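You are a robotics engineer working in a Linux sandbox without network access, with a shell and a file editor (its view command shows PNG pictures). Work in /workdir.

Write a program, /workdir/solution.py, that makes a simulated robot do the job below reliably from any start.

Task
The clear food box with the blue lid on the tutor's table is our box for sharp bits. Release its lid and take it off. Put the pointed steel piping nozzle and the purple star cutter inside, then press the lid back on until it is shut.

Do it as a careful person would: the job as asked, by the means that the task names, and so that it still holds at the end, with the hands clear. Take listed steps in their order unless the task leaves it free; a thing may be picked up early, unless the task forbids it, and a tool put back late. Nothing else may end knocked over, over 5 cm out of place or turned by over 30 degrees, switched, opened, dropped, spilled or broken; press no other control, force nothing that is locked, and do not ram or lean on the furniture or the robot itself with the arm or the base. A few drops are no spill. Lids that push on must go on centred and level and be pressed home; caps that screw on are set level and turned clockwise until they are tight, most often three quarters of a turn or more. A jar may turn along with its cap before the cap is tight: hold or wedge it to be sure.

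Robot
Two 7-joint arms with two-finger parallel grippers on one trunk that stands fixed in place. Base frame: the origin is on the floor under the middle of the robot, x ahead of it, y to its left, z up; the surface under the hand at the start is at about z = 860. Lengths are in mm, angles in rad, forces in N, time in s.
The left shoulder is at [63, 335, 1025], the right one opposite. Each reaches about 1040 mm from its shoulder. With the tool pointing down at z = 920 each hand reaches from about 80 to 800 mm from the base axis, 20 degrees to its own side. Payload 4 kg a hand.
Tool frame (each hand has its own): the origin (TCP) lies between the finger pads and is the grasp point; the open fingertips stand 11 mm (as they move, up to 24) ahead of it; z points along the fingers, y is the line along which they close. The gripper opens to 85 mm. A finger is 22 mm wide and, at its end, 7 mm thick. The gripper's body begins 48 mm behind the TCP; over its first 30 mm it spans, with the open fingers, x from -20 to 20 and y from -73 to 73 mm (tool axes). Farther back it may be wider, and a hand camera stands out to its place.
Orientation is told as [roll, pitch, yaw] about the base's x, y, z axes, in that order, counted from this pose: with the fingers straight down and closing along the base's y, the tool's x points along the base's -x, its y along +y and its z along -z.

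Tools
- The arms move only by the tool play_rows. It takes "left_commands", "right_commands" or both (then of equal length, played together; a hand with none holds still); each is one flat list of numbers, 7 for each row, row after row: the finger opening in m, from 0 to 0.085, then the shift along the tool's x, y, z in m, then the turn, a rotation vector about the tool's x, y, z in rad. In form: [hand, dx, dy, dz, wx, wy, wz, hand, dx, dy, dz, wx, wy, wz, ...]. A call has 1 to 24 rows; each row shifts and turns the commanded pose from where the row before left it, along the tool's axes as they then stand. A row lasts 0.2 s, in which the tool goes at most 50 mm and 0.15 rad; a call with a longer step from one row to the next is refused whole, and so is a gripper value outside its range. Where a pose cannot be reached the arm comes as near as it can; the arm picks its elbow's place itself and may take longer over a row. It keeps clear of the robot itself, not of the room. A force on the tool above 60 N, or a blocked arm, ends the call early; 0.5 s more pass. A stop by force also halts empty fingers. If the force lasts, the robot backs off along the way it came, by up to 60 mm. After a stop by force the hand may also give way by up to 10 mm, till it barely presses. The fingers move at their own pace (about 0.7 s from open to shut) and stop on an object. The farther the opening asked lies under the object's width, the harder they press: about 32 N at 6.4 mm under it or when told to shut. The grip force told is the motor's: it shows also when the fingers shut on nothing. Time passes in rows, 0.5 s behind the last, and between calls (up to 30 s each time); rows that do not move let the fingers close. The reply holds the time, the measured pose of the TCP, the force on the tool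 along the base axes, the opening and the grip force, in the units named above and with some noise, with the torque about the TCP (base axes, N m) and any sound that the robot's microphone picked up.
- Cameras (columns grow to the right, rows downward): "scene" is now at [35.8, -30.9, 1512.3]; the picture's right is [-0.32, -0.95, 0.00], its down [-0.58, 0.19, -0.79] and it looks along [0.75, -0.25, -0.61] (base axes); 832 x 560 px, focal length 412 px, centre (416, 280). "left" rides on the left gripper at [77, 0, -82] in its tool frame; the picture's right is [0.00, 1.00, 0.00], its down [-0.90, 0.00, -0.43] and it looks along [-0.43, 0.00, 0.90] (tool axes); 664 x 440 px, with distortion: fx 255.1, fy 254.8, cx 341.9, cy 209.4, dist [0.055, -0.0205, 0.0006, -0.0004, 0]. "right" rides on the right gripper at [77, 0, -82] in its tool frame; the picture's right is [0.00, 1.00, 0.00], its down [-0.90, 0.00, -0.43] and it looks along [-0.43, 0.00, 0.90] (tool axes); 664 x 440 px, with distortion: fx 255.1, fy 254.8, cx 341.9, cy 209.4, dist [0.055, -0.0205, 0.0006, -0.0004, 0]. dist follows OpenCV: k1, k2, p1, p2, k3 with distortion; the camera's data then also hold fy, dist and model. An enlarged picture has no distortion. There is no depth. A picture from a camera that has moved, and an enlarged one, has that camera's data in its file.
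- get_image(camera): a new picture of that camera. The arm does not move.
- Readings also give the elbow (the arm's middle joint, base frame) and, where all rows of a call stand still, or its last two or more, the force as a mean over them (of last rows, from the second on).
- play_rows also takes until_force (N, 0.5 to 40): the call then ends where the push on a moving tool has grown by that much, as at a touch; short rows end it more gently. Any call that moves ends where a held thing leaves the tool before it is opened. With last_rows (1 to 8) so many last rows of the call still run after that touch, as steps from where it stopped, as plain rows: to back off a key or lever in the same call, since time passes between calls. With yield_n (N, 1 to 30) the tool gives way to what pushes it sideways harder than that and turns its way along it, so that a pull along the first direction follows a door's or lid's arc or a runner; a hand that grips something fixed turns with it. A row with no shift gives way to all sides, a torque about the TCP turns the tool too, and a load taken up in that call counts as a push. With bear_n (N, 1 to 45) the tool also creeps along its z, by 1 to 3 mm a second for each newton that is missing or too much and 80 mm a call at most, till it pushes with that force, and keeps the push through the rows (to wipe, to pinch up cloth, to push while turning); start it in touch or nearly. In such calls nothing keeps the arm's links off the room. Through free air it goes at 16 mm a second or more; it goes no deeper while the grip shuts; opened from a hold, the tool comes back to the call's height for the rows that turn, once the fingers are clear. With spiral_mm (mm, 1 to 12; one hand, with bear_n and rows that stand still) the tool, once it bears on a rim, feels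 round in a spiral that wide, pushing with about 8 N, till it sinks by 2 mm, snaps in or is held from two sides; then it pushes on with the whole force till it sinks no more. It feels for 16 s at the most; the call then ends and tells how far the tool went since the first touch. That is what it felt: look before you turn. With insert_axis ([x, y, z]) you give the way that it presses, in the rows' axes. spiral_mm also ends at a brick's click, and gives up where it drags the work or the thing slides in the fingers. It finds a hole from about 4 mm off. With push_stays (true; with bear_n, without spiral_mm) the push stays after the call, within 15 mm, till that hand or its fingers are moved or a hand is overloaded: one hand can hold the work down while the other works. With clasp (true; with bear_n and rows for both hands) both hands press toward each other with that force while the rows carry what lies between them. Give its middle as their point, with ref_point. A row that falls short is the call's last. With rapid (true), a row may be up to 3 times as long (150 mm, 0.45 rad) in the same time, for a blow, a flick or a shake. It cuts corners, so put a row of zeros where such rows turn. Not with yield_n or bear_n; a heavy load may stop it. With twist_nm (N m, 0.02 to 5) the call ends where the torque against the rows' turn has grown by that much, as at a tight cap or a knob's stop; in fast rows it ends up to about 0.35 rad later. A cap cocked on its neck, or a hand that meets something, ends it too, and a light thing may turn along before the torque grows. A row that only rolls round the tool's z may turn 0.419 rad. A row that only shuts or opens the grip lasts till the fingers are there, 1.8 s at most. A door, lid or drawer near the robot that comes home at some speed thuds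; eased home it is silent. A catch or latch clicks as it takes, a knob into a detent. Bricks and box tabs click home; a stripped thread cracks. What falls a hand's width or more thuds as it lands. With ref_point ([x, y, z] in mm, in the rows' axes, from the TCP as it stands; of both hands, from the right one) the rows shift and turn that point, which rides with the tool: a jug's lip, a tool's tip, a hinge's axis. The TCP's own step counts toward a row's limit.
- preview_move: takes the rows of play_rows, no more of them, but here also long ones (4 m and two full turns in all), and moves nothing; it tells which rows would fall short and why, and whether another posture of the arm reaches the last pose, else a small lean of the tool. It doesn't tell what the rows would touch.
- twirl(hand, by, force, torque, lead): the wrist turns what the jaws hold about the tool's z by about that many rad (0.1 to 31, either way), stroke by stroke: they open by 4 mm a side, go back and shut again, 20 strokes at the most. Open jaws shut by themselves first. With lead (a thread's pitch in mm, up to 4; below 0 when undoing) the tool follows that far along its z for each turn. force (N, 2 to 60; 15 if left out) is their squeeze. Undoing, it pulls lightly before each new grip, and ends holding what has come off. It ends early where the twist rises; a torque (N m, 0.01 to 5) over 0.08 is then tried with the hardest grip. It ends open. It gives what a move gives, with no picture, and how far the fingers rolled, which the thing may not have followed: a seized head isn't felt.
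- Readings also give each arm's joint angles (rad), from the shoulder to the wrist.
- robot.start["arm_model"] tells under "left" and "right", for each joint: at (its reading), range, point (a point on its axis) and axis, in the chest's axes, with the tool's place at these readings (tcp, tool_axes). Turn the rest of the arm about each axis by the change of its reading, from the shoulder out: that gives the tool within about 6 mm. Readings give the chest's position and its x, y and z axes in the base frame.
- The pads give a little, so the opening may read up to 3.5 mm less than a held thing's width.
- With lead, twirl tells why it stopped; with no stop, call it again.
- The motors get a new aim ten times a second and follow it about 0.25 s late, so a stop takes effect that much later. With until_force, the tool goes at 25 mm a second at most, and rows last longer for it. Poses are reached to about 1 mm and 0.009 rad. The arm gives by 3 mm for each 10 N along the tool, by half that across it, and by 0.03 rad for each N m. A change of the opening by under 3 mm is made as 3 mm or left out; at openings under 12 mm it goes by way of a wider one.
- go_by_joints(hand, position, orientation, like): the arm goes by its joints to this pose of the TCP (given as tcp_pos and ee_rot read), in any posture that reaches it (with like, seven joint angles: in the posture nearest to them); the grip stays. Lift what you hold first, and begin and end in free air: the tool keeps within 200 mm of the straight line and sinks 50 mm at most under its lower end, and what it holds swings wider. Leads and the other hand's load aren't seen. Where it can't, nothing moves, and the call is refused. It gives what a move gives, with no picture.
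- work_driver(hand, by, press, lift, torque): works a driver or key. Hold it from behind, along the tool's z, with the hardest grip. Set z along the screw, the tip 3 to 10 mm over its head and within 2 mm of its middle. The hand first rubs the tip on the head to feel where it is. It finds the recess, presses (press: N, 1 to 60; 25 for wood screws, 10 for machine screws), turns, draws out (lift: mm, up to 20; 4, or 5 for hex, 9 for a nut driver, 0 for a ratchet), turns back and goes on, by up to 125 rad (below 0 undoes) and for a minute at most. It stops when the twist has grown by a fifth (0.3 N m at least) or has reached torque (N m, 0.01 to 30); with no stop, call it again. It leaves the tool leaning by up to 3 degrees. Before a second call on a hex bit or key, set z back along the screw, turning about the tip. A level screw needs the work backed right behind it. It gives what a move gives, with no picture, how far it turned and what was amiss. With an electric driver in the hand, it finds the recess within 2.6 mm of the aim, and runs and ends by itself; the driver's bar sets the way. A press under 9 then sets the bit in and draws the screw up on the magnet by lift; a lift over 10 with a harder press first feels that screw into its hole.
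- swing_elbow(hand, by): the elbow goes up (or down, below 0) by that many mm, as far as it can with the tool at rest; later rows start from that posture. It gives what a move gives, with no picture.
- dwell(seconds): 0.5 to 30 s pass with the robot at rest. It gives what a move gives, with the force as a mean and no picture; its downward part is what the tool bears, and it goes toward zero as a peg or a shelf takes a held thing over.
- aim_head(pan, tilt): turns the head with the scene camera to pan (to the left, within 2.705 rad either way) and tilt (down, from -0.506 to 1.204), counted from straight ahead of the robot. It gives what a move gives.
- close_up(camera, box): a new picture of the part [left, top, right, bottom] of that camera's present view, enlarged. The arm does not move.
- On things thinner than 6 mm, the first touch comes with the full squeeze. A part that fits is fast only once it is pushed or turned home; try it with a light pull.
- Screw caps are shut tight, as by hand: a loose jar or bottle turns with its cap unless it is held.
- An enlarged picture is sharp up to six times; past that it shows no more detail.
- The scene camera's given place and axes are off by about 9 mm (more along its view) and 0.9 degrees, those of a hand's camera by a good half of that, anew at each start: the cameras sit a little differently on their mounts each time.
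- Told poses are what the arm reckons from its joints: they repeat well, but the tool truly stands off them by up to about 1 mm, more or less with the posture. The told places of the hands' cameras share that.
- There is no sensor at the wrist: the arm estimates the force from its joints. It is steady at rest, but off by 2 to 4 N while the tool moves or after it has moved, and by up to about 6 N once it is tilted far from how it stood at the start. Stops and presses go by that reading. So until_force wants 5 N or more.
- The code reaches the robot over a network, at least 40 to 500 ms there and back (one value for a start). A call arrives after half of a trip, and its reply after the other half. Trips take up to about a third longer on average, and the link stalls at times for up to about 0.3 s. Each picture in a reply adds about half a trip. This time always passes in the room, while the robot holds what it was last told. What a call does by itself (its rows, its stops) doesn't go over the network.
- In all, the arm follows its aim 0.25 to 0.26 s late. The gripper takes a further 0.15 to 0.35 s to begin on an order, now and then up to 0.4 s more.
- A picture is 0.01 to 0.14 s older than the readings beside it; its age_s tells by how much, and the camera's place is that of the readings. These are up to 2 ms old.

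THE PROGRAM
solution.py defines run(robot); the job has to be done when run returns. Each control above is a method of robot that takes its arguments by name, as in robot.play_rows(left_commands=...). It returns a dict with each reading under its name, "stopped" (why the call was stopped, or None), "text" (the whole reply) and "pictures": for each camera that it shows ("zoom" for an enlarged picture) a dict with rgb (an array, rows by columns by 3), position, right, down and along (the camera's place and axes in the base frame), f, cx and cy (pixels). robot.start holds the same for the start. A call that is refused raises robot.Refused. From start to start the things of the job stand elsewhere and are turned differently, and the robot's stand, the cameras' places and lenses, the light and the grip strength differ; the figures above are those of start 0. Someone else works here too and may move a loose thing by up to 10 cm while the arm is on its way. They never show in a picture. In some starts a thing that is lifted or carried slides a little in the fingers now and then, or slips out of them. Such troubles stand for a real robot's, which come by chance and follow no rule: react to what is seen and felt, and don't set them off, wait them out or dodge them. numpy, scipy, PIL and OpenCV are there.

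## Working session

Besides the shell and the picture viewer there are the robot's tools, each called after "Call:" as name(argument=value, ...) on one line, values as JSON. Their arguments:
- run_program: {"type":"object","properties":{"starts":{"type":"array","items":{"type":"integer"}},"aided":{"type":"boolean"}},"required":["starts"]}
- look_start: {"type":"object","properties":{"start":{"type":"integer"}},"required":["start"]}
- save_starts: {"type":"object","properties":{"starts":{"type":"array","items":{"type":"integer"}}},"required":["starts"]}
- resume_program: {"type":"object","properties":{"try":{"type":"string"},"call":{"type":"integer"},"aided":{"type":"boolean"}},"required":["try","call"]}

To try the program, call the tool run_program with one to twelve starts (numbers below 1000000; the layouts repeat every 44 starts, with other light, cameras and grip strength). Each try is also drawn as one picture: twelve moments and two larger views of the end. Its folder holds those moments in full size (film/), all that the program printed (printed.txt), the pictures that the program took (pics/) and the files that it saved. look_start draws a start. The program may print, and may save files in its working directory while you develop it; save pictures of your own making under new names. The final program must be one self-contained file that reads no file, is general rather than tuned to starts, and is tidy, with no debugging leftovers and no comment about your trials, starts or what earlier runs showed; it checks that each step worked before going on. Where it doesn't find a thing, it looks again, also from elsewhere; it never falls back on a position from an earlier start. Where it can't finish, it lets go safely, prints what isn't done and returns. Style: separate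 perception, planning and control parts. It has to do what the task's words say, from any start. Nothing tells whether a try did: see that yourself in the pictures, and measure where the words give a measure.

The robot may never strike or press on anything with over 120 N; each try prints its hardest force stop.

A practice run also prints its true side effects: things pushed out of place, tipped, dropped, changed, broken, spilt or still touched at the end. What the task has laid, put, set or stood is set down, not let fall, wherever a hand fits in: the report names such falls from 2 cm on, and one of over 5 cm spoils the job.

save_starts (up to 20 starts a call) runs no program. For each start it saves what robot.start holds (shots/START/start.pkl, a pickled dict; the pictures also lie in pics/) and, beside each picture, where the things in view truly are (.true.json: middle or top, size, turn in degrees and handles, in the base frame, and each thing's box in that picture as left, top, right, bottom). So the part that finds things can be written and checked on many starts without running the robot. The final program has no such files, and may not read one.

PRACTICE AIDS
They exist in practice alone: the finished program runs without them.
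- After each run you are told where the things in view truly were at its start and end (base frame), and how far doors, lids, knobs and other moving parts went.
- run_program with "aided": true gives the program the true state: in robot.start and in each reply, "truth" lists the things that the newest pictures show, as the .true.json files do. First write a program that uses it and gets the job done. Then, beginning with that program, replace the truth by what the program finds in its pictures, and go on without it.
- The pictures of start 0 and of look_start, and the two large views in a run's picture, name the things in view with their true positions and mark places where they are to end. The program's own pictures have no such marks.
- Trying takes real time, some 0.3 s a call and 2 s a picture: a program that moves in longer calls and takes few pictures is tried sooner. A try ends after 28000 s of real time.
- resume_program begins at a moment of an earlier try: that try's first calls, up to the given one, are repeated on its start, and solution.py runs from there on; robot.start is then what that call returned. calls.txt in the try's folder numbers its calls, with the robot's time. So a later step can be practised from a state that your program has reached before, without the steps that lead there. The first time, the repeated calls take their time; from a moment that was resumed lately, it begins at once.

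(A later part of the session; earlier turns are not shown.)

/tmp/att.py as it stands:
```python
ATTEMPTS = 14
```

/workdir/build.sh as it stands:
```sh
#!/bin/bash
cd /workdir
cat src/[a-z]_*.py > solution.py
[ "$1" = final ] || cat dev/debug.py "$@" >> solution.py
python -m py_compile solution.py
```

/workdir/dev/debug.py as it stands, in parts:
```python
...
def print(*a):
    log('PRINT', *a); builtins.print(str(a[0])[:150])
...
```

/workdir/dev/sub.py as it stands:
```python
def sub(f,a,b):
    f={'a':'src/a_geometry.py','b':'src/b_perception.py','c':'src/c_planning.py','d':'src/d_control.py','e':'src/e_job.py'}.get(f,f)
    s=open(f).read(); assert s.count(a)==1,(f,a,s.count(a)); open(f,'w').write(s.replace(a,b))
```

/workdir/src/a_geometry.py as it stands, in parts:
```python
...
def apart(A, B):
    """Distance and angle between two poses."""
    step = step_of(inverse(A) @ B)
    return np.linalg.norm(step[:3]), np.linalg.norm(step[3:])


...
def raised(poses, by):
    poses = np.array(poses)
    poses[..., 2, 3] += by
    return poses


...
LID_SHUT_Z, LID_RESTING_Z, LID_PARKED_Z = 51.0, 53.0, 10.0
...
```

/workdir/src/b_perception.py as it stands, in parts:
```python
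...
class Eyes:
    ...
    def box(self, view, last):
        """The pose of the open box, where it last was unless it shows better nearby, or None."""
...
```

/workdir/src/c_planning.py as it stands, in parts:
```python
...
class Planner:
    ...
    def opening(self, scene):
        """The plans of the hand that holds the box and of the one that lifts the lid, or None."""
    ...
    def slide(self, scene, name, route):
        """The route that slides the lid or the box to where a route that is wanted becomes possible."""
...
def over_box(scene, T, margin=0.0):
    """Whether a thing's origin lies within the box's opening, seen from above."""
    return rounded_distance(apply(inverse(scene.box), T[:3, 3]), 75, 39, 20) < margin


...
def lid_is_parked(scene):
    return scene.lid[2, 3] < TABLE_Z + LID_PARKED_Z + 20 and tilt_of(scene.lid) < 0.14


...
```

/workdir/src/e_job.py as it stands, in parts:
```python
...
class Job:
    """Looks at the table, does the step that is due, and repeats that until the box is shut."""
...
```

```bash
cd /workdir && ls runs/049_start114; cat dev/shoves.py | head -40; cat src/b_perception.py
```

```text
calls.txt
film
film.png
log.txt
meta.pkl
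pics
printed.txt
solution.py
import re,glob,sys,numpy as np
for run in sorted(sum((glob.glob(g) for g in sys.argv[1:]),[])):
    last={}; stage=''; out=[]; grabbed=set()
    try: L=open(run+'/log.txt').read().split('\n')
    except: continue
    for l in L:
        m=re.search(r'>> (put_in|set_aside) (\w+)',l)
        if '>> ' in l and 'survey' not in l: stage=' '.join(l.split()[2:-1])
        if 'set_down' in l or 'lost what' in l or 'lay_lid' in l or 'hook_lid' in l: last.pop('lid',None) if 'lid' in l else [last.pop(k,None) for k in ('nozzle','star') if k in l or 'lost' in l]
        m=re.search(r'=  (\w+) (scene|left|right) .*truth \(\[(\S+), (\S+), (\S+)\]',l)
        if m:
            p=np.array([float(m[i]) for i in (3,4,5)]); n=m[1]
            if n in last and np.linalg.norm((p-last[n])[:2])>25 and abs(p[2]-last[n][2])<3: out.append('%s %s d=%d at %s (%s)'%(n,p[:2],np.linalg.norm(p-last[n]),l.split()[0],stage))
            last[n]=p
    if out: print(run[5:],out)


# =====================================================================================
# Perception
# =====================================================================================

class View:
    """A picture without distortion or colour cast, and the pose of its camera."""

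    def __init__(self, camera, picture, mount, table):
        self.camera = camera
        self.f = float(picture['f'])
        self.centre = np.array([picture['cx'], picture['cy']]) - 0.5
        self.rgb = np.asarray(picture['rgb'], np.float32)
        if picture.get('dist') is not None:
            ideal = np.array([[self.f, 0, self.centre[0]], [0, self.f, self.centre[1]], [0, 0, 1]])
            lens = ideal.copy()
            lens[1, 1] = picture.get('fy', self.f)
            maps = cv2.initUndistortRectifyMap(lens, np.array(picture['dist'], float), None, ideal,
                                               self.rgb.shape[1::-1], cv2.CV_32FC1)
            self.rgb = cv2.remap(self.rgb, *maps, cv2.INTER_LINEAR, borderMode=cv2.BORDER_REPLICATE)
        self.size = np.array(self.rgb.shape[1::-1])
        axes = np.column_stack([picture['right'], picture['down'], picture['along']])
        self.told = pose(picture['position'], Rotation.from_matrix(axes).as_matrix())
        self.pose = self.told @ mount
        cast = self.colour_cast(table)
        self.rgb = np.minimum(self.rgb / cast, 255 / cast.max())  # Glare stays white.
        logs = np.log(cv2.GaussianBlur(self.rgb, (0, 0), 0.7) + 15)
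        self.red = logs[..., 0] - logs[..., 1]
        self.blue = logs[..., 2] - logs[..., 1]

    def colour_cast(self, table):
        """The tint of the grey table top."""
        grid = cuboid(np.linspace(-0.7, 0.9, 70) * TABLE_HALF[0],
                      np.linspace(-0.8, 0.8, 120) * TABLE_HALF[1], [0])
        colours = self.sample(self.rgb, apply(table, grid)[None])[0] + 1
        tints = colours / colours[:, 1:2]
        grey = (colours[:, 1] > 70) & (colours.max(1) < 250) & (np.abs(np.log(tints)).max(1) < 0.17)
        return np.median(tints[grey], 0) if grey.sum() > 20 else np.ones(3, np.float32)

    def pixels(self, in_camera):
        return self.centre + self.f * in_camera[..., :2] / np.maximum(in_camera[..., 2:], 1.0)

    def project(self, points):
        return self.pixels(apply(inverse(self.pose), points))

    def shows(self, points):
        pixels = self.project(points)
        return ((pixels >= 0) & (pixels < self.size - 1)).all(-1)

    def ray(self, pixel):
        direction = self.pose[:3, :3] @ np.r_[(pixel - self.centre) / self.f, 1]
        return self.pose[:3, 3], direction / np.linalg.norm(direction)

    def sample(self, image, points):
        pixels = self.project(points).astype(np.float32)
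        return cv2.remap(image, pixels[..., 0], pixels[..., 1], cv2.INTER_LINEAR)

    def mask(self, shape, T):
        """Where a shape at this pose lies in the picture."""
        mask = np.zeros(self.rgb.shape[:2], np.float32)
        for part in shape:
            part = apply(inverse(self.pose) @ T, part)
            if (part[:, 2] > 20).any():
                pixels = np.clip(self.pixels(part[part[:, 2] > 20]), -1e4, 1e4)
                cv2.fillConvexPoly(mask, cv2.convexHull(pixels.round().astype(np.int32)), 1.0)
        return mask


def ramp(values, low, high):
    return np.clip((values - low) / (high - low), 0, 1).astype(np.float32)


def lid_colour(view):
    return ramp(view.blue - view.red, 0.05, 0.14) * ramp(view.red, 0.0, -0.03)


def star_colour(view):
    return (ramp(view.blue, 0.05, 0.18) * ramp(view.red, -0.02, 0.04)
            * ramp(view.blue - view.red, -0.03, 0.04))


def icing_colour(view):
    return (ramp(view.red, 0.04, 0.15) * ramp(view.blue, -0.04, 0.02)
            * ramp(view.red - view.blue, 0.0, 0.06) * ramp(view.rgb[..., 0], 40, 70))


def tan_colour(view):
    return ramp(view.red - view.blue, 0.07, 0.2) * ramp(view.blue, -0.02, -0.06)


def dark_colour(view):
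    return ramp(view.rgb.max(-1), 120, 70)


def centroid(image):
    moments = cv2.moments(image)
    return np.array([moments['m10'], moments['m01']]) / max(moments['m00'], 1e-6)


def rounded_distance(points, half_length, half_width, radius):
    """Signed distance in the plane from a rounded rectangle."""
    x = np.abs(points[..., 0]) - (half_length - radius)
    y = np.abs(points[..., 1]) - (half_width - radius)
    return np.hypot(np.maximum(x, 0), np.maximum(y, 0)) + np.minimum(np.maximum(x, y), 0) - radius


def plane_grid(half, step):
    xs, ys = (np.arange(-int(h / step), int(h / step) + 1) * step for h in half)
    return np.stack([*np.meshgrid(xs, ys, indexing='ij'), np.zeros((len(xs), len(ys)))], -1)


def patch_scores(view, colour, table, z, outline, bands, step, yaw=0.0):
    """For each place on the table, how well a colour fills an outline at height z and ends there.

    bands are two ranges of distance from the outline: the one to be filled and the one to be free.
    """
    grid = plane_grid(TABLE_HALF + 100, step)
    chart = view.sample(colour, apply(table @ shift(z=z), grid))
    cells = plane_grid([np.hypot(*outline[:2]) + bands[1][1]] * 2, step)
    distance = rounded_distance(apply(turn(z=-yaw), cells), *outline)
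    inside, outside = ((distance >= low) & (distance <= high) for low, high in bands)
    kernel = (inside / inside.sum() - outside / outside.sum()).astype(np.float32)
    on_table = rounded_distance(grid, *TABLE_HALF, 0) < 25 - 0.8 * outline[1]
    return on_table * cv2.filter2D(chart, -1, kernel, borderType=cv2.BORDER_CONSTANT)


def peaks(scores, table, step, least, count=1):
    """The best few places that score at least so much, as poses on the table."""
    grid = plane_grid(TABLE_HALF + 100, step)
    places = []
    while len(places) < count and scores.max() >= least:
        top = grid[scores >= scores.max() - 1e-3]
        place = top[len(top) // 2]
        places.append(table @ shift(*place))
        scores = np.where(np.linalg.norm(grid - place, axis=-1) < 50, 0, scores)
    return places


def find_table(view, guess):
    """The table top, from where it ends against the wooden floor."""
    step = 5.0
    grid = plane_grid(TABLE_HALF + 350, step)
    cells = plane_grid(TABLE_HALF + 60, step)
    distance = rounded_distance(cells, *TABLE_HALF, 0)
    free_edges = cells[..., 0] > 100 - TABLE_HALF[0]
    kernel = (np.sign(distance) * (np.abs(distance) < 50) * free_edges).astype(np.float32)
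    floor = ramp(view.red - view.blue, 0.12, 0.3)
    found = []
    for yaw in np.radians(np.arange(-20, 20.1, 0.5)):
        frame = guess @ turn(z=yaw)
        scores = cv2.filter2D(view.sample(floor, apply(frame, grid)), -1, kernel,
                              borderType=cv2.BORDER_CONSTANT) / (kernel > 0).sum()
        found.append((scores.max(), frame @ shift(*grid.reshape(-1, 3)[scores.argmax()])))
    score, table = max(found, key=lambda entry: entry[0])
    return table if score > 0.25 else None


def find_cake(view, table):
    """The cake, by its black board and the bluish tier on it."""
    board = patch_scores(view, dark_colour(view), table, 12, (122,) * 3, [(-18, -3), (6, 22)], 3.0)
    bluish = ramp(view.blue - view.red, 0.03, 0.1)
    tier = patch_scores(view, bluish, table, 70, (95,) * 3, [(-95, -10), (100, 110)], 3.0)
    samples = partial(outline_samples, view, CAKE_SHAPE[:1], covers=CAKE_SHAPE[1:])
    for rough in peaks(board * ramp(tier, 0, 0.3), table, 3.0, 0.1):
        return fit_outline(view, -view.rgb.mean(-1), samples, rough, ON_A_LEVEL, 20.0).pose
    return None


def find_cookie(view, table):
    scores = patch_scores(view, tan_colour(view), table, 6, (35,) * 3, [(-35, -4), (6, 16)], 2.0)
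    return next(iter(peaks(scores, table, 2.0, 0.45)), None)


def off_cake(view, scene):
    if scene.cake is None:
        return np.float32(1)
    return 1 - view.mask(CAKE_SHAPE[1:], scene.cake)


def along_polygon(corners, spacing):
    """Evenly spaced points round a polygon, and the number of the side that each lies on."""
    sides = np.roll(corners, -1, 0) - corners
    ends = np.r_[0, np.cumsum(np.linalg.norm(sides, axis=1))]
    along = np.arange(spacing / 2, ends[-1], spacing)
    side = np.searchsorted(ends, along) - 1
    return corners[side] + sides[side] * ((along - ends[side]) / np.diff(ends)[side])[:, None], side


def outline_samples(view, shape, T, spacing=2.0, covers=()):
    """Points of a shape that lie on its outline in the picture, and the outline's normals there.

    covers are further parts that only hide some of the outline.
    """
    to_camera = inverse(view.pose) @ T
    hulls = []
    for part in (*shape, *covers):
        pixels = view.pixels(apply(to_camera, part))
        order = cv2.convexHull(pixels.astype(np.float32), returnPoints=False)[:, 0]
        sides = np.roll(pixels[order], -1, 0) - pixels[order]
        normals = sides[:, ::-1] * [1, -1] / (np.linalg.norm(sides, axis=1, keepdims=True) + 1e-9)
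        hulls.append((part[order], normals, (pixels[order] * normals).sum(1)))
    all_points, all_normals = [], []
    for corners, normals, _ in hulls[:len(shape)]:
        points, side = along_polygon(corners, spacing)
        just_outside = view.pixels(apply(to_camera, points)) + 0.3 * normals[side]
        free = np.all([(just_outside @ n.T - d).max(1) > 0 for _, n, d in hulls], 0)
        all_points.append(points[free])
        all_normals.append(normals[side][free])
    return np.vstack(all_points), np.vstack(all_normals)


def profiles(image, pixels, normals, offsets):
    """The image along each normal; not a number outside the picture."""
    grid = (pixels[:, None] + offsets[:, None] * normals[:, None]).astype(np.float32)
    return cv2.remap(image, grid[..., 0], grid[..., 1], cv2.INTER_LINEAR, borderValue=np.nan)


def steepest_fall(image, pixels, normals, reach):
    """How far out along each normal the image falls most steeply, and how steeply."""
    offsets = np.arange(-reach - 1, reach + 1.01, 0.5)
    values = profiles(image, pixels, normals, offsets)
    fall = np.nan_to_num(values[:, :-2] - values[:, 2:])
    peak = fall[:, 1:-1].argmax(1) + 1
    before, top, after = (fall[np.arange(len(peak)), peak + k] for k in (-1, 0, 1))
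    fine = np.clip((after - before) / np.maximum(2 * top - before - after, 1e-6), -2, 2)
    return offsets[peak + 1] + 0.25 * fine, top


@dataclass
class Sighting:
    """A shape fitted to a picture: its pose, and the outline points that support it."""
    view: View
    pose: np.ndarray
    points: np.ndarray
    normals: np.ndarray
    pixels: np.ndarray
    support: float


ON_A_LEVEL = np.array([100, 100, 1e-3, 1e-5, 1e-5, 1.0])
ANYHOW = np.array([100, 100, 20, 0.15, 0.15, 1.0])
UNTURNED = np.array([100, 100, 20, 0.15, 0.15, 1e-5])


def fit_outline(view, image, samples, guess, freedom, reach):
    """Move a thing from a guess, as far as freedom lets it, until its outline lies on the edges.

    samples gives the outline's points and normals for a pose; the image falls along the normals.
    """
    T = guess
    scale = view.f / np.linalg.norm(view.pose[:3, 3] - guess[:3, 3])
    for span in np.maximum(np.array([1, 1, 0.6, 0.35, 0.2, 0, 0]) * reach * scale, max(2.0, 1.5 * scale)):
        points, normals = samples(T)
        to_camera = inverse(view.pose) @ T
        local = apply(to_camera, points)
        pixels, depth = view.pixels(local), np.maximum(local[:, 2:], 1.0)
        offsets, fall = steepest_fall(image, pixels, normals, span)
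        edge = fall > max(3.0, 0.3 * np.percentile(fall, 85))
        slope = np.column_stack([normals, -(normals * local[:, :2] / depth).sum(1)])
        slope = slope * view.f / depth @ to_camera[:3, :3]
        jacobian = np.hstack([slope, np.cross(points, slope)])
        strayed, step = step_of(inverse(guess) @ T), np.zeros(6)
        for width in (span, span / 2, span / 3, span / 4):
            weights = edge / (1 + ((offsets - jacobian @ step) / width) ** 2) ** 2
            step = np.linalg.solve(jacobian.T @ (jacobian * weights[:, None]) + np.diag(freedom ** -2),
                                   jacobian.T @ (weights * offsets) - strayed / freedom ** 2)
        T = T @ nudge(step)
    good = edge & (np.abs(offsets - jacobian @ step) < max(1.0, scale))
    found = pixels + offsets[:, None] * normals
    return Sighting(view, T, points[good], normals[good], found[good], good.mean())


def fit_lid(view, guess, freedom):
    """Glare may pale the lid and the table may look bluish, so the fit is tried in several ways."""
    blueness = cv2.GaussianBlur(np.maximum(view.rgb[..., 2] - view.rgb[..., 0], -3), (0, 0), 0.7)
    pale, deep = (level * np.tanh(blueness / level) for level in (22, 60))
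    samples = partial(outline_samples, view, LID_SHAPE, covers=LID_FLAPS)
    roughs = [fit_outline(view, image, samples, guess, freedom, reach).pose
              for image, reach in ((pale, 12.0), (deep, 12.0), (pale, 4.0))]
    return max((fit_outline(view, deep, samples, rough, freedom, 2.0) for rough in roughs),
               key=lambda sighting: sighting.support)


def on_level(sighting, z):
    """The pose of a sighted lid that is known to lie level, with its skirt z over the table."""
    view = sighting.view
    place = at_height(view.ray(view.project(sighting.pose[:3, 3])), TABLE_Z + z)
    rough = upright(*place, yaw_of(sighting.pose))
    return rough if view.camera == 'scene' else fit_lid(view, rough, ON_A_LEVEL).pose


def spot_lid(view, scene, z):
    """Roughly where the lid is, if its skirt is about z over the table."""
    blue = lid_colour(view) * off_cake(view, scene)
    yaws = np.radians(np.arange(0, 180, 6))
    scores = [patch_scores(view, blue, scene.table, z + 10, (85, 49, 29), [(-49, -3), (6, 26)], 4.0, yaw)
              for yaw in yaws]
    best = np.argmax(np.max(scores, (1, 2)))
    places = peaks(scores[best], scene.table, 4.0, 0.3)
    return places[0] @ upright(0, 0, z, yaws[best]) if places else None


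def line_chart(view, frame, half, step):
    """The fine lines in a level plane, as complex numbers with twice their normal's angle.

    Faint lines count as much as strong ones, and dark or coloured things do not count.
    """
    grey = view.rgb.mean(-1)
    plain = (grey > 0.4 * np.percentile(grey, 70)) & (np.abs(view.red - view.blue) < 0.15)
    plain = cv2.erode(plain.astype(np.float32), np.ones((7, 7)))
    places = apply(frame, plane_grid(half, step))
    scale = view.f / np.linalg.norm(view.pose[:3, 3] - frame[:3, 3])
    lightness = cv2.GaussianBlur(np.log(grey + 15), (0, 0), max(0.7, 0.5 * step * scale))
    along_x, along_y = np.gradient(view.sample(lightness, places), step)
    slope = along_x + 1j * along_y
    return slope ** 2 / (np.abs(slope) ** 2 + 0.006 ** 2) * view.sample(plain, places)


def band_scores(chart, outline, width, step, yaw):
    """For each place, how well lines run along a band inside an outline, and not just outside it."""
    distance = rounded_distance(apply(turn(z=-yaw), plane_grid([92, 92], step)), *outline)
    band = ramp(distance, 1, -0.5) * ramp(distance, -width - 1, -width + 0.5)
    beyond = (distance > 2) & (distance < 6)
    along_x, along_y = np.gradient(distance, step)
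    kernel = (along_x + 1j * along_y) ** 2 * (band / band.sum() - 0.5 * beyond / beyond.sum())
    return sum(cv2.matchTemplate(part(chart).astype(np.float32), part(kernel).astype(np.float32), cv2.TM_CCORR)
               for part in (np.real, np.imag))


def spot_box(view, guess, reach, swing, step):
    """The clear box within reach and swing of a guess, by the lines of its flange, and a score."""
    chart = line_chart(view, guess @ shift(z=FLANGE_Z), [reach + 92] * 2, step)
    places = plane_grid([reach] * 2, step)
    best = guess, 0.0
    for yaw in np.linspace(-swing, swing, 2 * int(swing * 50 / step) + 1):
        scores = band_scores(chart, FLANGE, FLANGE_WIDTH, step, yaw)
        if scores.max() > best[1]:
            best = guess @ upright(*places.reshape(-1, 3)[scores.argmax()], yaw), scores.max()
    return best


def spot_stars(view, scene, least, count=1):
    """The places that look most like the star. From straight above only its thin rim is purple."""
    purple = cv2.dilate(star_colour(view) * off_cake(view, scene), np.ones((3, 3)))
    scores = patch_scores(view, purple, scene.table, STAR_HEIGHT / 2, (27,) * 3, [(-27, -2), (10, 22)], 2.0)
    return peaks(scores, scene.table, 2.0, least, count)


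def fit_star(view, rough, shape):
    """Turn a shape until it covers the purple blob near a rough pose best, then fit its outline."""
    around = view.mask([cuboid([-45, 45], [-45, 45], [0, 40])], rough)
    contours = cv2.findContours((star_colour(view) * around > 0.4).astype(np.uint8),
                                cv2.RETR_EXTERNAL, cv2.CHAIN_APPROX_SIMPLE)[0]
    blob = cv2.drawContours(np.zeros_like(around), contours, -1, 1.0, cv2.FILLED)
    middle = at_height(view.ray(centroid(blob)), rough[2, 3] + np.vstack(shape)[:, 2].mean())
    guesses = [upright(*middle[:2], rough[2, 3], yaw) for yaw in np.radians(np.arange(0, 180, 6))]
    guess = min(guesses, key=lambda T: np.abs(view.mask(shape, T) - blob).sum())
    purple = 100 * np.clip(view.blue, 0, 0.35) * ramp(view.red, -0.2, -0.08)
    return fit_outline(view, purple, partial(outline_samples, view, shape, spacing=1.5), guess, ON_A_LEVEL, 4.0)


def spot_icings(view, scene, least, count=1):
    """The rays to what looks most like the pink icing on the nozzle."""
    pink = icing_colour(view) * off_cake(view, scene)
    scores = patch_scores(view, pink, scene.table, 22, (8,) * 3, [(-8, 0), (14, 24)], 2.0)
    return [view.ray(icing_middle(view, place)) for place in peaks(scores, scene.table, 2.0, least, count)]


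def icing_middle(view, place):
    """The middle of the icing's outline. Bright light leaves only a trace of its colour."""
    near, around = (view.mask([cuboid([-half, half], [-half, half], [8, 36])], place) > 0 for half in (18, 30))
    red, blue = (cv2.GaussianBlur(tint, (0, 0), 1) - np.median(tint[around]) for tint in (view.red, view.blue))
    count, patches, facts, _ = cv2.connectedComponentsWithStats(np.uint8(near & (red > 0.04) & (blue > -0.02)))
    if count == 1:
        return view.project(place[:3, 3] + ICING_Z * UP)
    areas = facts[1:, cv2.CC_STAT_AREA]
    outline = cv2.convexHull(cv2.findNonZero(np.uint8(np.r_[False, areas > 0.1 * areas.max()][patches])))
    return centroid(cv2.fillConvexPoly(np.zeros(patches.shape, np.float32), outline, 1.0))


def lying_nozzle(view, icing):
    """The pose of a nozzle on its side: the steel cone runs from the icing where the picture is busy."""
    grey = np.log(view.rgb.mean(-1) + 15)
    scale = view.f / np.linalg.norm(view.pose[:3, 3] - icing)
    busy = np.abs(grey - cv2.GaussianBlur(grey, (0, 0), 4 * scale)) * (1 - icing_colour(view))
    cone = filled((-14, 4), (-8, 8), (10, 10), 1.0)
    under = icing - LYING_ICING_Z * UP
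    poses = [upright(*under, yaw) @ shift(x=-LYING_ICING_X) for yaw in np.radians(np.arange(0, 360, 4))]
    scores = np.array([view.sample(busy, apply(T, cone)[None]).mean() for T in poses])
    weights = np.maximum(scores - 0.7 * scores.max(), 0) * [T[:3, 0] @ poses[scores.argmax()][:3, 0] > 0.6
                                                            for T in poses]
    x, y, _ = weights @ np.array(poses)[:, :3, 0]
    return upright(*under, np.arctan2(y, x)) @ shift(x=-LYING_ICING_X)


def at_height(ray, z):
    origin, direction = ray
    return origin + direction * (z - origin[2]) / direction[2]


def meeting_point(rays):
    """The point nearest to all rays, and how far it lies from the farthest."""
    across = [np.eye(3) - np.outer(direction, direction) for _, direction in rays]
    point = np.linalg.lstsq(sum(across), sum(a @ ray[0] for a, ray in zip(across, rays)), rcond=None)[0]
    return point, max(np.linalg.norm(a @ (point - ray[0])) for a, ray in zip(across, rays))


def solve_mount(sightings, lid, lid_spread, mount_spread, pixel_spread=1.0):
    """How a camera truly sits on its mount, from its sightings of the shut lid.

    Returns the mount's correction, the lid's pose and the misfit in pixels.
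    """
    spread = np.r_[mount_spread, lid_spread, np.tile([0.3] * 3 + [0.002] * 3, len(sightings))]

    def unpack(values):
        values = values * spread
        return nudge(values[:6]), lid @ upright(*values[6:8], 0, values[8]), values[9:].reshape(-1, 6)

    def misfits(values, wobbly=True):
        mount, lid_pose, wobbles = unpack(values)
        errors = []
        for sighting, wobble in zip(sightings, wobbles):
            same_way = sighting.pose[:3, 0] @ lid[:3, 0] > 0
            camera = sighting.view.told @ mount @ nudge(wobble * wobbly)
            local = apply(inverse(camera) @ lid_pose @ turn(z=0 if same_way else np.pi), sighting.points)
            errors.append(((sighting.view.pixels(local) - sighting.pixels) * sighting.normals).sum(1))
        return np.concatenate(errors)

    best = least_squares(lambda values: np.r_[misfits(values) / pixel_spread, values], np.zeros(len(spread))).x
    return *unpack(best)[:2], np.sqrt(np.mean(misfits(best, wobbly=False) ** 2))


class Eyes:
    """Takes pictures and finds the things in them: roughly in a wide one, then in an enlarged one."""

    def __init__(self, body, scene):
        self.body, self.scene = body, scene
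        self.mounts = {camera: np.eye(4) for camera in ('scene', *HANDS)}

    def look(self, camera):
        picture = self.body.call('get_image', camera=camera)['pictures'][camera]
        return View(camera, picture, self.mounts[camera], self.scene.table)

    def enlarge(self, view, T, half_sizes):
        """A close-up of a block around a pose."""
        pixels = view.project(apply(T, cuboid(*[(-half, half) for half in half_sizes])))
        low, high = pixels.min(0), pixels.max(0)
        half = view.size * np.clip(((high - low) / view.size).max() / 2, 1 / 12, 1 / 2)
        if half[0] > 0.4 * view.size[0]:
            return view
        middle = np.clip((low + high) / 2, half, view.size - half)
        box = [int(round(edge)) for edge in (*(middle - half), *(middle + half))]
        picture = self.body.call('close_up', camera=view.camera, box=box)['pictures']['zoom']
        return View(view.camera, picture, self.mounts[view.camera], self.scene.table)

    def lid(self, view, z, freedom):
        """A sighting of the lid, whose skirt is about z over the table, or None."""
        guesses = [T for T in (self.scene.lid, spot_lid(view, self.scene, z)) if T is not None]
        if not guesses:
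            return None
        blue = lid_colour(view) * off_cake(view, self.scene) + 0.05
        rough = max((fit_lid(view, guess, freedom) for guess in guesses),
                    key=lambda fit: fit.support * (blue * view.mask(LID_SHAPE, fit.pose)).sum()).pose
        sighting = fit_lid(self.enlarge(view, raised(rough, 5), (105, 65, 15)), rough, freedom)
        plausible = -25 < sighting.pose[2, 3] - TABLE_Z < 110 and tilt_of(sighting.pose) < 0.9
        return sighting if plausible and sighting.support > 0.5 else None

    def box(self, view, last):
        """The pose of the open box, where it last was unless it shows better nearby, or None."""
        around = self.enlarge(view, raised(last, RIM_Z), (200, 170, 0))
        here, here_score = spot_box(around, last, 6, 0.06, 1.0)
        there, there_score = spot_box(around, last, 120, 0.7, 1.0)
        if there_score > max(0.29, 1.2 * here_score):
            here = there
        elif here_score < 0.22:
            return None
        return spot_box(self.enlarge(view, raised(here, RIM_Z), (94, 58, 0)), here, 3, 0.035, 0.25)[0]

    def star(self, view, ground_along):
        """The pose of the star and whether it is tipped, or None. ground_along tells what it rests on."""
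        for rough in spot_stars(view, self.scene, 0.03, 3):
            near = self.enlarge(view, raised(rough, 20), (45, 45, 20))
            for place in spot_stars(near, self.scene, 0.08):
                ray = near.ray(near.project(place[:3, 3] + STAR_HEIGHT / 2 * UP))
                ground = TABLE_Z + ground_along(ray)
                place = upright(*at_height(ray, ground + STAR_HEIGHT / 2)[:2], ground)
                flat, tipped = (fit_star(near, place, shape) for shape in (STAR_SHAPE, TIPPED_STAR_SHAPE))
                best = max(flat, tipped, key=lambda sighting: sighting.support)
                if best.support > 0.4:
                    return best.pose, best is tipped
        return None

    def icing(self, view):
        """A close-up of the nozzle and the ray to its icing, or None."""
        doubtful = None
        for rough in spot_icings(view, self.scene, 0.05, 3):
            near = self.enlarge(view, pose(at_height(rough, TABLE_Z + 22)), (42, 42, 10))
            for ray in spot_icings(near, self.scene, 0.55):
                return near, ray
            for ray in spot_icings(near, self.scene, 0.33):
                doubtful = doubtful or (near, ray)
        return doubtful
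```

```bash
cd /workdir && cat > /tmp/e.py <<'E'
from sub import sub
sub('c',"""        from_box = ('box',) if name == 'lid' and over_box(scene, thing, 60) else ()
""","""        from_box = ('box',) if name == 'lid' and not lid_is_parked(scene) and over_box(scene, thing, 60) else ()
""")
E
./py /tmp/e.py; cat > /tmp/x.py <<'E'
ATTEMPTS=12
_next=Job.next_step
_did=[]
def next_step(self):
    k=int(abs(self.body.robot.start['left_tcp_pos'][0])*10)%2
    far=(70,110)[int(abs(self.body.robot.start['right_tcp_pos'][0])*10)%2]
    if not _did and (self.lid_shut if k else len(self.boxed)==2):
        b=self.scene.box.copy(); _did.append(1); print('FORCED slide %d shut=%d'%(far,k))
        self.slide(lambda s: apart(s.box,b)[0]>far and self.planner.opening(replace(s,lid=raised(s.box,LID_SHUT_Z))))
    else: _next(self)
Job.next_step=next_step
E
./build.sh /tmp/x.py
```

```text
(no output)
```

Call:
run_program(starts=[115,116,117,118], aided=true)

```text
start 115: the program ran to its end; ended at 399 s after 214 calls; force stops 0; side effects: none; picture: runs/050_start115/film.png
truly, at the start (base frame, mm): food box middle [680.0, -162.0, 890.0], turned 90.0 degrees; used piping nozzle middle [696.0, -20.0, 881.0], turned 172.0 degrees; star cookie cutter middle [572.0, -187.0, 870.0], turned 59.0 degrees; right tutor socket switch middle [322.0, 77.0, 931.0], turned to -7.0 degrees (shut -7.0, open 7.0); left tutor socket switch middle [322.0, 33.0, 931.0], turned to -7.0 degrees (shut -7.0, open 7.0); plain cookie middle [460.0, -312.0, 864.0], turned 90.0 degrees; lid middle [680.0, -162.0, 919.0], turned 90.0 degrees
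truly, at the end (base frame, mm): food box middle [742.0, -104.0, 890.0], turned 88.0 degrees; used piping nozzle middle [742.0, -53.0, 885.0], turned -160.0 degrees; star cookie cutter middle [746.0, -117.0, 874.0], turned 34.0 degrees; two-tier marbled cake middle [575.0, 435.0, 991.0], turned 90.0 degrees
truly, parts that move: right tutor socket switch turns from -7 (shut) to 7 (open) degrees: -7 at the start, -7 to -7 on the way, -7 at the end; left tutor socket switch turns from -7 (shut) to 7 (open) degrees: -7 at the start, -7 to -7 on the way, -7 at the end
FORCED slide 70 shut=0
Done: both sharp bits are in the shut box.

start 116: the program ran to its end; ended at 460 s after 208 calls; force stops 0; side effects: none; picture: runs/050_start116/film.png
truly, at the start (base frame, mm): food box middle [630.0, -178.0, 890.0], turned 90.0 degrees; used piping nozzle middle [479.0, 168.0, 881.0], turned 133.0 degrees; star cookie cutter middle [736.0, -300.0, 870.0], turned -52.0 degrees; right tutor socket switch middle [272.0, 77.0, 931.0], turned to -7.0 degrees (shut -7.0, open 7.0); left tutor socket switch middle [272.0, 33.0, 931.0], turned to -7.0 degrees (shut -7.0, open 7.0); plain cookie middle [410.0, -328.0, 864.0], turned 90.0 degrees; two-tier marbled cake middle [525.0, 435.0, 991.0], turned 90.0 degrees; lid middle [630.0, -178.0, 919.0], turned 90.0 degrees
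truly, at the end (base frame, mm): food box middle [749.0, -131.0, 890.0], turned 90.0 degrees; used piping nozzle middle [748.0, -81.0, 885.0], turned 144.0 degrees; star cookie cutter middle [744.0, -140.0, 874.0], turned -71.0 degrees; two-tier marbled cake middle [525.0, 435.0, 991.0], turned 90.0 degrees; plain cookie middle [410.0, -328.0, 864.0], turned 90.0 degrees
truly, parts that move: right tutor socket switch turns from -7 (shut) to 7 (open) degrees: -7 at the start, -7 to -7 on the way, -7 at the end; left tutor socket switch turns from -7 (shut) to 7 (open) degrees: -7 at the start, -7 to -7 on the way, -7 at the end
FORCED slide 110 shut=0
Done: both sharp bits are in the shut box.

start 117: the program ran to its end; ended at 338 s after 199 calls; force stops 0; side effects: none; picture: runs/050_start117/film.png
truly, at the start (base frame, mm): food box middle [630.0, 21.0, 890.0], turned 90.0 degrees; used piping nozzle middle [786.0, 307.0, 881.0], turned -30.0 degrees; star cookie cutter middle [524.0, -251.0, 870.0], turned 48.0 degrees; plain cookie middle [410.0, -129.0, 864.0], turned 90.0 degrees; right tutor socket switch middle [272.0, 177.0, 931.0], turned to -7.0 degrees (shut -7.0, open 7.0); left tutor socket switch middle [272.0, 133.0, 931.0], turned to -7.0 degrees (shut -7.0, open 7.0); lid middle [630.0, 21.0, 919.0], turned 90.0 degrees
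truly, at the end (base frame, mm): food box middle [639.0, 23.0, 890.0], turned 88.0 degrees; used piping nozzle middle [636.0, -31.0, 885.0], turned -114.0 degrees; star cookie cutter middle [641.0, 31.0, 874.0], turned 69.0 degrees; two-tier marbled cake middle [525.0, 535.0, 991.0], turned 90.0 degrees
truly, parts that move: right tutor socket switch turns from -7 (shut) to 7 (open) degrees: -7 at the start, -7 to -7 on the way, -7 at the end; left tutor socket switch turns from -7 (shut) to 7 (open) degrees: -7 at the start, -7 to -7 on the way, -7 at the end
FORCED slide 110 shut=1
Trouble: no hand has a free route.
Done: both sharp bits are in the shut box.

start 118: the program ran to its end; ended at 436 s after 199 calls; force stops 0; side effects: none; picture: runs/050_start118/film.png
truly, at the start (base frame, mm): food box middle [596.0, -20.0, 890.0], turned 90.0 degrees; used piping nozzle middle [403.0, 251.0, 881.0], turned 33.0 degrees; star cookie cutter middle [531.0, -420.0, 870.0], turned 87.0 degrees; plain cookie middle [376.0, -170.0, 864.0], turned 90.0 degrees; right tutor socket switch middle [272.0, 77.0, 931.0], turned to -7.0 degrees (shut -7.0, open 7.0); left tutor socket switch middle [272.0, 33.0, 931.0], turned to -7.0 degrees (shut -7.0, open 7.0); lid middle [596.0, -20.0, 919.0], turned 90.0 degrees; two-tier marbled cake middle [525.0, 435.0, 991.0], turned 90.0 degrees
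truly, at the end (base frame, mm): food box middle [607.0, -17.0, 890.0], turned 89.0 degrees; used piping nozzle middle [607.0, 33.0, 885.0], turned 22.0 degrees; star cookie cutter middle [603.0, -31.0, 874.0], turned 71.0 degrees; two-tier marbled cake middle [525.0, 435.0, 991.0], turned 90.0 degrees
truly, parts that move: right tutor socket switch turns from -7 (shut) to 7 (open) degrees: -7 at the start, -7 to -7 on the way, -7 at the end; left tutor socket switch turns from -7 (shut) to 7 (open) degrees: -7 at the start, -7 to -7 on the way, -7 at the end
FORCED slide 110 shut=0
Trouble: no hand has a free route.
Done: both sharp bits are in the shut box.
```

```bash
cd /workdir && ./build.sh /tmp/att.py; rm -rf src_bak_050; cp -r src src_bak_050
```

```text
(no output)
```

Call:
run_program(starts=[119,120,121,122,123,124,125,126,127,128,129,130], aided=true)

```text
start 119: the program ran to its end; ended at 361 s after 193 calls; force stops 0; side effects: none; picture: runs/051_start119/film.png
truly, at the start (base frame, mm): food box middle [630.0, -139.0, 890.0], turned 90.0 degrees; used piping nozzle middle [408.0, 162.0, 881.0], turned 145.0 degrees; star cookie cutter middle [438.0, -371.0, 870.0], turned -72.0 degrees; left tutor socket switch middle [272.0, 83.0, 931.0], turned to -7.0 degrees (shut -7.0, open 7.0); right tutor socket switch middle [272.0, 127.0, 931.0], turned to -7.0 degrees (shut -7.0, open 7.0); lid middle [630.0, -139.0, 919.0], turned 90.0 degrees; plain cookie middle [410.0, -289.0, 864.0], turned 90.0 degrees; two-tier marbled cake middle [525.0, 485.0, 991.0], turned 90.0 degrees
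truly, at the end (base frame, mm): food box middle [638.0, -135.0, 890.0], turned 90.0 degrees; used piping nozzle middle [639.0, -84.0, 885.0], turned 135.0 degrees; star cookie cutter middle [641.0, -152.0, 874.0], turned -44.0 degrees; two-tier marbled cake middle [525.0, 485.0, 991.0], turned 90.0 degrees
truly, parts that move: left tutor socket switch turns from -7 (shut) to 7 (open) degrees: -7 at the start, -7 to -7 on the way, -7 at the end; right tutor socket switch turns from -7 (shut) to 7 (open) degrees: -7 at the start, -7 to -7 on the way, -7 at the end
Done: both sharp bits are in the shut box.

start 120: the program ran to its end; ended at 551 s after 318 calls; force stops 0; side effects: none; picture: runs/051_start120/film.png
truly, at the start (base frame, mm): food box middle [680.0, 27.0, 890.0], turned 90.0 degrees; used piping nozzle middle [554.0, 6.0, 881.0], turned -135.0 degrees; star cookie cutter middle [658.0, -310.0, 870.0], turned -54.0 degrees; right tutor socket switch middle [322.0, 77.0, 931.0], turned to -7.0 degrees (shut -7.0, open 7.0); left tutor socket switch middle [322.0, 33.0, 931.0], turned to -7.0 degrees (shut -7.0, open 7.0); two-tier marbled cake middle [575.0, 435.0, 991.0], turned 90.0 degrees; plain cookie middle [460.0, -123.0, 864.0], turned 90.0 degrees; lid middle [680.0, 27.0, 919.0], turned 90.0 degrees
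truly, at the end (base frame, mm): food box middle [689.0, 27.0, 890.0], turned 88.0 degrees; used piping nozzle middle [688.0, -25.0, 885.0], turned -143.0 degrees; star cookie cutter middle [689.0, 30.0, 874.0], turned -82.0 degrees; two-tier marbled cake middle [575.0, 435.0, 991.0], turned 90.0 degrees
truly, parts that move: right tutor socket switch turns from -7 (shut) to 7 (open) degrees: -7 at the start, -7 to -7 on the way, -7 at the end; left tutor socket switch turns from -7 (shut) to 7 (open) degrees: -7 at the start, -7 to -7 on the way, -7 at the end
Trouble: the left hand lost what it held.
Trouble: the right hand lost what it held.
Trouble: the lid has not gone onto the box.
Done: both sharp bits are in the shut box.

start 121: the program ran to its end; ended at 355 s after 193 calls; force stops 0; side effects: none; picture: runs/051_start121/film.png
truly, at the start (base frame, mm): food box middle [630.0, -222.0, 890.0], turned 90.0 degrees; used piping nozzle middle [498.0, -17.0, 881.0], turned -6.0 degrees; star cookie cutter middle [733.0, -474.0, 870.0], turned -177.0 degrees; right tutor socket switch middle [272.0, 27.0, 931.0], turned to -7.0 degrees (shut -7.0, open 7.0); left tutor socket switch middle [272.0, -17.0, 931.0], turned to -7.0 degrees (shut -7.0, open 7.0); two-tier marbled cake middle [525.0, 385.0, 991.0], turned 90.0 degrees; lid middle [630.0, -222.0, 919.0], turned 90.0 degrees; plain cookie middle [410.0, -372.0, 864.0], turned 90.0 degrees
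truly, at the end (base frame, mm): food box middle [640.0, -221.0, 890.0], turned 90.0 degrees; used piping nozzle middle [640.0, -171.0, 885.0], turned -21.0 degrees; star cookie cutter middle [639.0, -228.0, 874.0], turned -144.0 degrees; two-tier marbled cake middle [525.0, 385.0, 991.0], turned 90.0 degrees; plain cookie middle [410.0, -372.0, 864.0], turned 90.0 degrees
truly, parts that move: right tutor socket switch turns from -7 (shut) to 7 (open) degrees: -7 at the start, -7 to -7 on the way, -7 at the end; left tutor socket switch turns from -7 (shut) to 7 (open) degrees: -7 at the start, -7 to -7 on the way, -7 at the end
Done: both sharp bits are in the shut box.

start 122: the program ran to its end; ended at 380 s after 195 calls; force stops 0; side effects: none; picture: runs/051_start122/film.png
truly, at the start (base frame, mm): food box middle [645.0, 30.0, 890.0], turned 90.0 degrees; used piping nozzle middle [446.0, 123.0, 881.0], turned 88.0 degrees; star cookie cutter middle [537.0, -280.0, 870.0], turned -45.0 degrees; right tutor socket switch middle [322.0, 127.0, 931.0], turned to -7.0 degrees (shut -7.0, open 7.0); left tutor socket switch middle [322.0, 83.0, 931.0], turned to -7.0 degrees (shut -7.0, open 7.0); plain cookie middle [425.0, -120.0, 864.0], turned 90.0 degrees; lid middle [645.0, 30.0, 919.0], turned 90.0 degrees
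truly, at the end (base frame, mm): food box middle [657.0, 23.0, 890.0], turned 91.0 degrees; used piping nozzle middle [655.0, 72.0, 885.0], turned 100.0 degrees; star cookie cutter middle [660.0, 9.0, 874.0], turned -29.0 degrees; two-tier marbled cake middle [575.0, 485.0, 991.0], turned 90.0 degrees
truly, parts that move: right tutor socket switch turns from -7 (shut) to 7 (open) degrees: -7 at the start, -7 to -7 on the way, -7 at the end; left tutor socket switch turns from -7 (shut) to 7 (open) degrees: -7 at the start, -7 to -7 on the way, -7 at the end
Done: both sharp bits are in the shut box.

start 123: the program ran to its end; ended at 847 s after 443 calls; force stops 0; side effects: none; picture: runs/051_start123/film.png
truly, at the start (base frame, mm): food box middle [630.0, -267.0, 890.0], turned 90.0 degrees; used piping nozzle middle [467.0, -25.0, 881.0], turned 169.0 degrees; star cookie cutter middle [668.0, -420.0, 870.0], turned -178.0 degrees; plain cookie middle [410.0, -417.0, 864.0], turned 90.0 degrees; right tutor socket switch middle [272.0, 27.0, 931.0], turned to -7.0 degrees (shut -7.0, open 7.0); left tutor socket switch middle [272.0, -17.0, 931.0], turned to -7.0 degrees (shut -7.0, open 7.0); lid middle [630.0, -267.0, 919.0], turned 90.0 degrees
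truly, at the end (base frame, mm): food box middle [631.0, -158.0, 890.0], turned 120.0 degrees; used piping nozzle middle [604.0, -114.0, 885.0], turned 171.0 degrees; star cookie cutter middle [638.0, -174.0, 874.0], turned -149.0 degrees; two-tier marbled cake middle [525.0, 385.0, 991.0], turned 90.0 degrees; plain cookie middle [410.0, -417.0, 864.0], turned 90.0 degrees
truly, parts that move: right tutor socket switch turns from -7 (shut) to 7 (open) degrees: -7 at the start, -7 to -7 on the way, -7 at the end; left tutor socket switch turns from -7 (shut) to 7 (open) degrees: -7 at the start, -7 to -7 on the way, -7 at the end
Trouble: the lid has not let go.
Trouble: the lid has not let go.
Trouble: the lid has not let go.
Trouble: the lid has not let go.
Trouble: the right fingers shut to 70 mm instead of 77.
Trouble: the right fingers shut to 67 mm instead of 76.
Done: both sharp bits are in the shut box.

start 124: the program ran to its end; ended at 343 s after 202 calls; force stops 0; side effects: none; picture: runs/051_start124/film.png
truly, at the start (base frame, mm): food box middle [762.0, 30.0, 890.0], turned 90.0 degrees; used piping nozzle middle [493.0, 332.0, 881.0], turned -79.0 degrees; star cookie cutter middle [594.0, -349.0, 870.0], turned -73.0 degrees; right tutor socket switch middle [272.0, 127.0, 931.0], turned to -7.0 degrees (shut -7.0, open 7.0); plain cookie middle [542.0, -120.0, 864.0], turned 90.0 degrees; left tutor socket switch middle [272.0, 83.0, 931.0], turned to -7.0 degrees (shut -7.0, open 7.0); lid middle [762.0, 30.0, 919.0], turned 90.0 degrees
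truly, at the end (base frame, mm): food box middle [772.0, 26.0, 890.0], turned 88.0 degrees; used piping nozzle middle [774.0, 72.0, 885.0], turned -105.0 degrees; star cookie cutter middle [778.0, 12.0, 874.0], turned -102.0 degrees; two-tier marbled cake middle [525.0, 485.0, 991.0], turned 90.0 degrees
truly, parts that move: right tutor socket switch turns from -7 (shut) to 7 (open) degrees: -7 at the start, -7 to -7 on the way, -7 at the end; left tutor socket switch turns from -7 (shut) to 7 (open) degrees: -7 at the start, -7 to -7 on the way, -7 at the end
Done: both sharp bits are in the shut box.

start 125: the program ran to its end; ended at 374 s after 195 calls; force stops 0; side effects: none; picture: runs/051_start125/film.png
truly, at the start (base frame, mm): food box middle [630.0, 26.0, 890.0], turned 90.0 degrees; used piping nozzle middle [778.0, 82.0, 881.0], turned -145.0 degrees; star cookie cutter middle [786.0, -131.0, 870.0], turned -47.0 degrees; plain cookie middle [410.0, -124.0, 864.0], turned 90.0 degrees; right tutor socket switch middle [272.0, 77.0, 931.0], turned to -7.0 degrees (shut -7.0, open 7.0); left tutor socket switch middle [272.0, 33.0, 931.0], turned to -7.0 degrees (shut -7.0, open 7.0); lid middle [630.0, 26.0, 919.0], turned 90.0 degrees; two-tier marbled cake middle [525.0, 435.0, 991.0], turned 90.0 degrees
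truly, at the end (base frame, mm): food box middle [638.0, 29.0, 890.0], turned 89.0 degrees; used piping nozzle middle [637.0, -22.0, 885.0], turned 146.0 degrees; star cookie cutter middle [639.0, 33.0, 874.0], turned -80.0 degrees; two-tier marbled cake middle [525.0, 435.0, 991.0], turned 90.0 degrees
truly, parts that move: right tutor socket switch turns from -7 (shut) to 7 (open) degrees: -7 at the start, -7 to -7 on the way, -7 at the end; left tutor socket switch turns from -7 (shut) to 7 (open) degrees: -7 at the start, -7 to -7 on the way, -7 at the end
Done: both sharp bits are in the shut box.

start 126: the program ran to its end; ended at 359 s after 193 calls; force stops 0; side effects: none; picture: runs/051_start126/film.png
truly, at the start (base frame, mm): food box middle [663.0, -20.0, 890.0], turned 90.0 degrees; used piping nozzle middle [469.0, 159.0, 881.0], turned 126.0 degrees; star cookie cutter middle [667.0, -347.0, 870.0], turned 68.0 degrees; right tutor socket switch middle [272.0, 77.0, 931.0], turned to -7.0 degrees (shut -7.0, open 7.0); plain cookie middle [443.0, -170.0, 864.0], turned 90.0 degrees; left tutor socket switch middle [272.0, 33.0, 931.0], turned to -7.0 degrees (shut -7.0, open 7.0); two-tier marbled cake middle [525.0, 435.0, 991.0], turned 90.0 degrees; lid middle [663.0, -20.0, 919.0], turned 90.0 degrees
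truly, at the end (base frame, mm): food box middle [674.0, -16.0, 890.0], turned 89.0 degrees; used piping nozzle middle [675.0, 34.0, 885.0], turned 115.0 degrees; star cookie cutter middle [675.0, -22.0, 874.0], turned 71.0 degrees; two-tier marbled cake middle [525.0, 435.0, 991.0], turned 90.0 degrees
truly, parts that move: right tutor socket switch turns from -7 (shut) to 7 (open) degrees: -7 at the start, -7 to -7 on the way, -7 at the end; left tutor socket switch turns from -7 (shut) to 7 (open) degrees: -7 at the start, -7 to -7 on the way, -7 at the end
Done: both sharp bits are in the shut box.

start 127: the program ran to its end; ended at 357 s after 201 calls; force stops 0; side effects: none; picture: runs/051_start127/film.png
truly, at the start (base frame, mm): food box middle [630.0, -165.0, 890.0], turned 90.0 degrees; used piping nozzle middle [689.0, -51.0, 881.0], turned -5.0 degrees; star cookie cutter middle [464.0, -431.0, 870.0], turned -97.0 degrees; right tutor socket switch middle [272.0, 27.0, 931.0], turned to -7.0 degrees (shut -7.0, open 7.0); left tutor socket switch middle [272.0, -17.0, 931.0], turned to -7.0 degrees (shut -7.0, open 7.0); plain cookie middle [410.0, -315.0, 864.0], turned 90.0 degrees; lid middle [630.0, -165.0, 919.0], turned 90.0 degrees; two-tier marbled cake middle [525.0, 385.0, 991.0], turned 90.0 degrees
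truly, at the end (base frame, mm): food box middle [637.0, -164.0, 890.0], turned 89.0 degrees; used piping nozzle middle [637.0, -113.0, 885.0], turned 43.0 degrees; star cookie cutter middle [637.0, -180.0, 874.0], turned -110.0 degrees; two-tier marbled cake middle [525.0, 385.0, 991.0], turned 90.0 degrees; plain cookie middle [410.0, -315.0, 864.0], turned 90.0 degrees
truly, parts that move: right tutor socket switch turns from -7 (shut) to 7 (open) degrees: -7 at the start, -7 to -7 on the way, -7 at the end; left tutor socket switch turns from -7 (shut) to 7 (open) degrees: -7 at the start, -7 to -7 on the way, -7 at the end
Done: both sharp bits are in the shut box.

start 128: the program ran to its end; ended at 382 s after 191 calls; force stops 0; side effects: none; picture: runs/051_start128/film.png
truly, at the start (base frame, mm): food box middle [630.0, -80.0, 890.0], turned 90.0 degrees; used piping nozzle middle [474.0, 152.0, 881.0], turned -77.0 degrees; star cookie cutter middle [688.0, -291.0, 870.0], turned -109.0 degrees; right tutor socket switch middle [272.0, 77.0, 931.0], turned to -7.0 degrees (shut -7.0, open 7.0); left tutor socket switch middle [272.0, 33.0, 931.0], turned to -7.0 degrees (shut -7.0, open 7.0); plain cookie middle [410.0, -230.0, 864.0], turned 90.0 degrees; two-tier marbled cake middle [525.0, 435.0, 991.0], turned 90.0 degrees; lid middle [630.0, -80.0, 919.0], turned 90.0 degrees
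truly, at the end (base frame, mm): food box middle [636.0, -84.0, 890.0], turned 91.0 degrees; used piping nozzle middle [636.0, -34.0, 885.0], turned -81.0 degrees; star cookie cutter middle [636.0, -102.0, 874.0], turned -107.0 degrees; two-tier marbled cake middle [525.0, 435.0, 991.0], turned 90.0 degrees
truly, parts that move: right tutor socket switch turns from -7 (shut) to 7 (open) degrees: -7 at the start, -7 to -7 on the way, -7 at the end; left tutor socket switch turns from -7 (shut) to 7 (open) degrees: -7 at the start, -7 to -7 on the way, -7 at the end
Done: both sharp bits are in the shut box.

start 129: the program ran to its end; ended at 377 s after 201 calls; force stops 0; side effects: none; picture: runs/051_start129/film.png
truly, at the start (base frame, mm): food box middle [680.0, 88.0, 890.0], turned 90.0 degrees; used piping nozzle middle [590.0, 110.0, 881.0], turned 73.0 degrees; star cookie cutter middle [844.0, -110.0, 870.0], turned 69.0 degrees; right tutor socket switch middle [322.0, 127.0, 931.0], turned to -7.0 degrees (shut -7.0, open 7.0); left tutor socket switch middle [322.0, 83.0, 931.0], turned to -7.0 degrees (shut -7.0, open 7.0); plain cookie middle [460.0, -62.0, 864.0], turned 90.0 degrees; lid middle [680.0, 88.0, 919.0], turned 90.0 degrees; two-tier marbled cake middle [575.0, 485.0, 991.0], turned 90.0 degrees
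truly, at the end (base frame, mm): food box middle [692.0, 92.0, 890.0], turned 89.0 degrees; used piping nozzle middle [693.0, 41.0, 885.0], turned 22.0 degrees; star cookie cutter middle [697.0, 103.0, 874.0], turned 65.0 degrees; two-tier marbled cake middle [575.0, 485.0, 991.0], turned 90.0 degrees
truly, parts that move: right tutor socket switch turns from -7 (shut) to 7 (open) degrees: -7 at the start, -7 to -7 on the way, -7 at the end; left tutor socket switch turns from -7 (shut) to 7 (open) degrees: -7 at the start, -7 to -7 on the way, -7 at the end
Done: both sharp bits are in the shut box.

start 130: the program ran to its end; ended at 361 s after 201 calls; force stops 0; side effects: none; picture: runs/051_start130/film.png
truly, at the start (base frame, mm): food box middle [717.0, -20.0, 890.0], turned 90.0 degrees; used piping nozzle middle [454.0, 154.0, 881.0], turned -158.0 degrees; star cookie cutter middle [601.0, -185.0, 870.0], turned -138.0 degrees; right tutor socket switch middle [272.0, 77.0, 931.0], turned to -7.0 degrees (shut -7.0, open 7.0); left tutor socket switch middle [272.0, 33.0, 931.0], turned to -7.0 degrees (shut -7.0, open 7.0); two-tier marbled cake middle [525.0, 435.0, 991.0], turned 90.0 degrees; plain cookie middle [497.0, -170.0, 864.0], turned 90.0 degrees; lid middle [717.0, -20.0, 919.0], turned 90.0 degrees
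truly, at the end (base frame, mm): food box middle [731.0, -19.0, 890.0], turned 86.0 degrees; used piping nozzle middle [727.0, -67.0, 885.0], turned -161.0 degrees; star cookie cutter middle [729.0, -14.0, 874.0], turned -156.0 degrees; two-tier marbled cake middle [525.0, 435.0, 991.0], turned 90.0 degrees
truly, parts that move: right tutor socket switch turns from -7 (shut) to 7 (open) degrees: -7 at the start, -7 to -7 on the way, -7 at the end; left tutor socket switch turns from -7 (shut) to 7 (open) degrees: -7 at the start, -7 to -7 on the way, -7 at the end
Done: both sharp bits are in the shut box.
```

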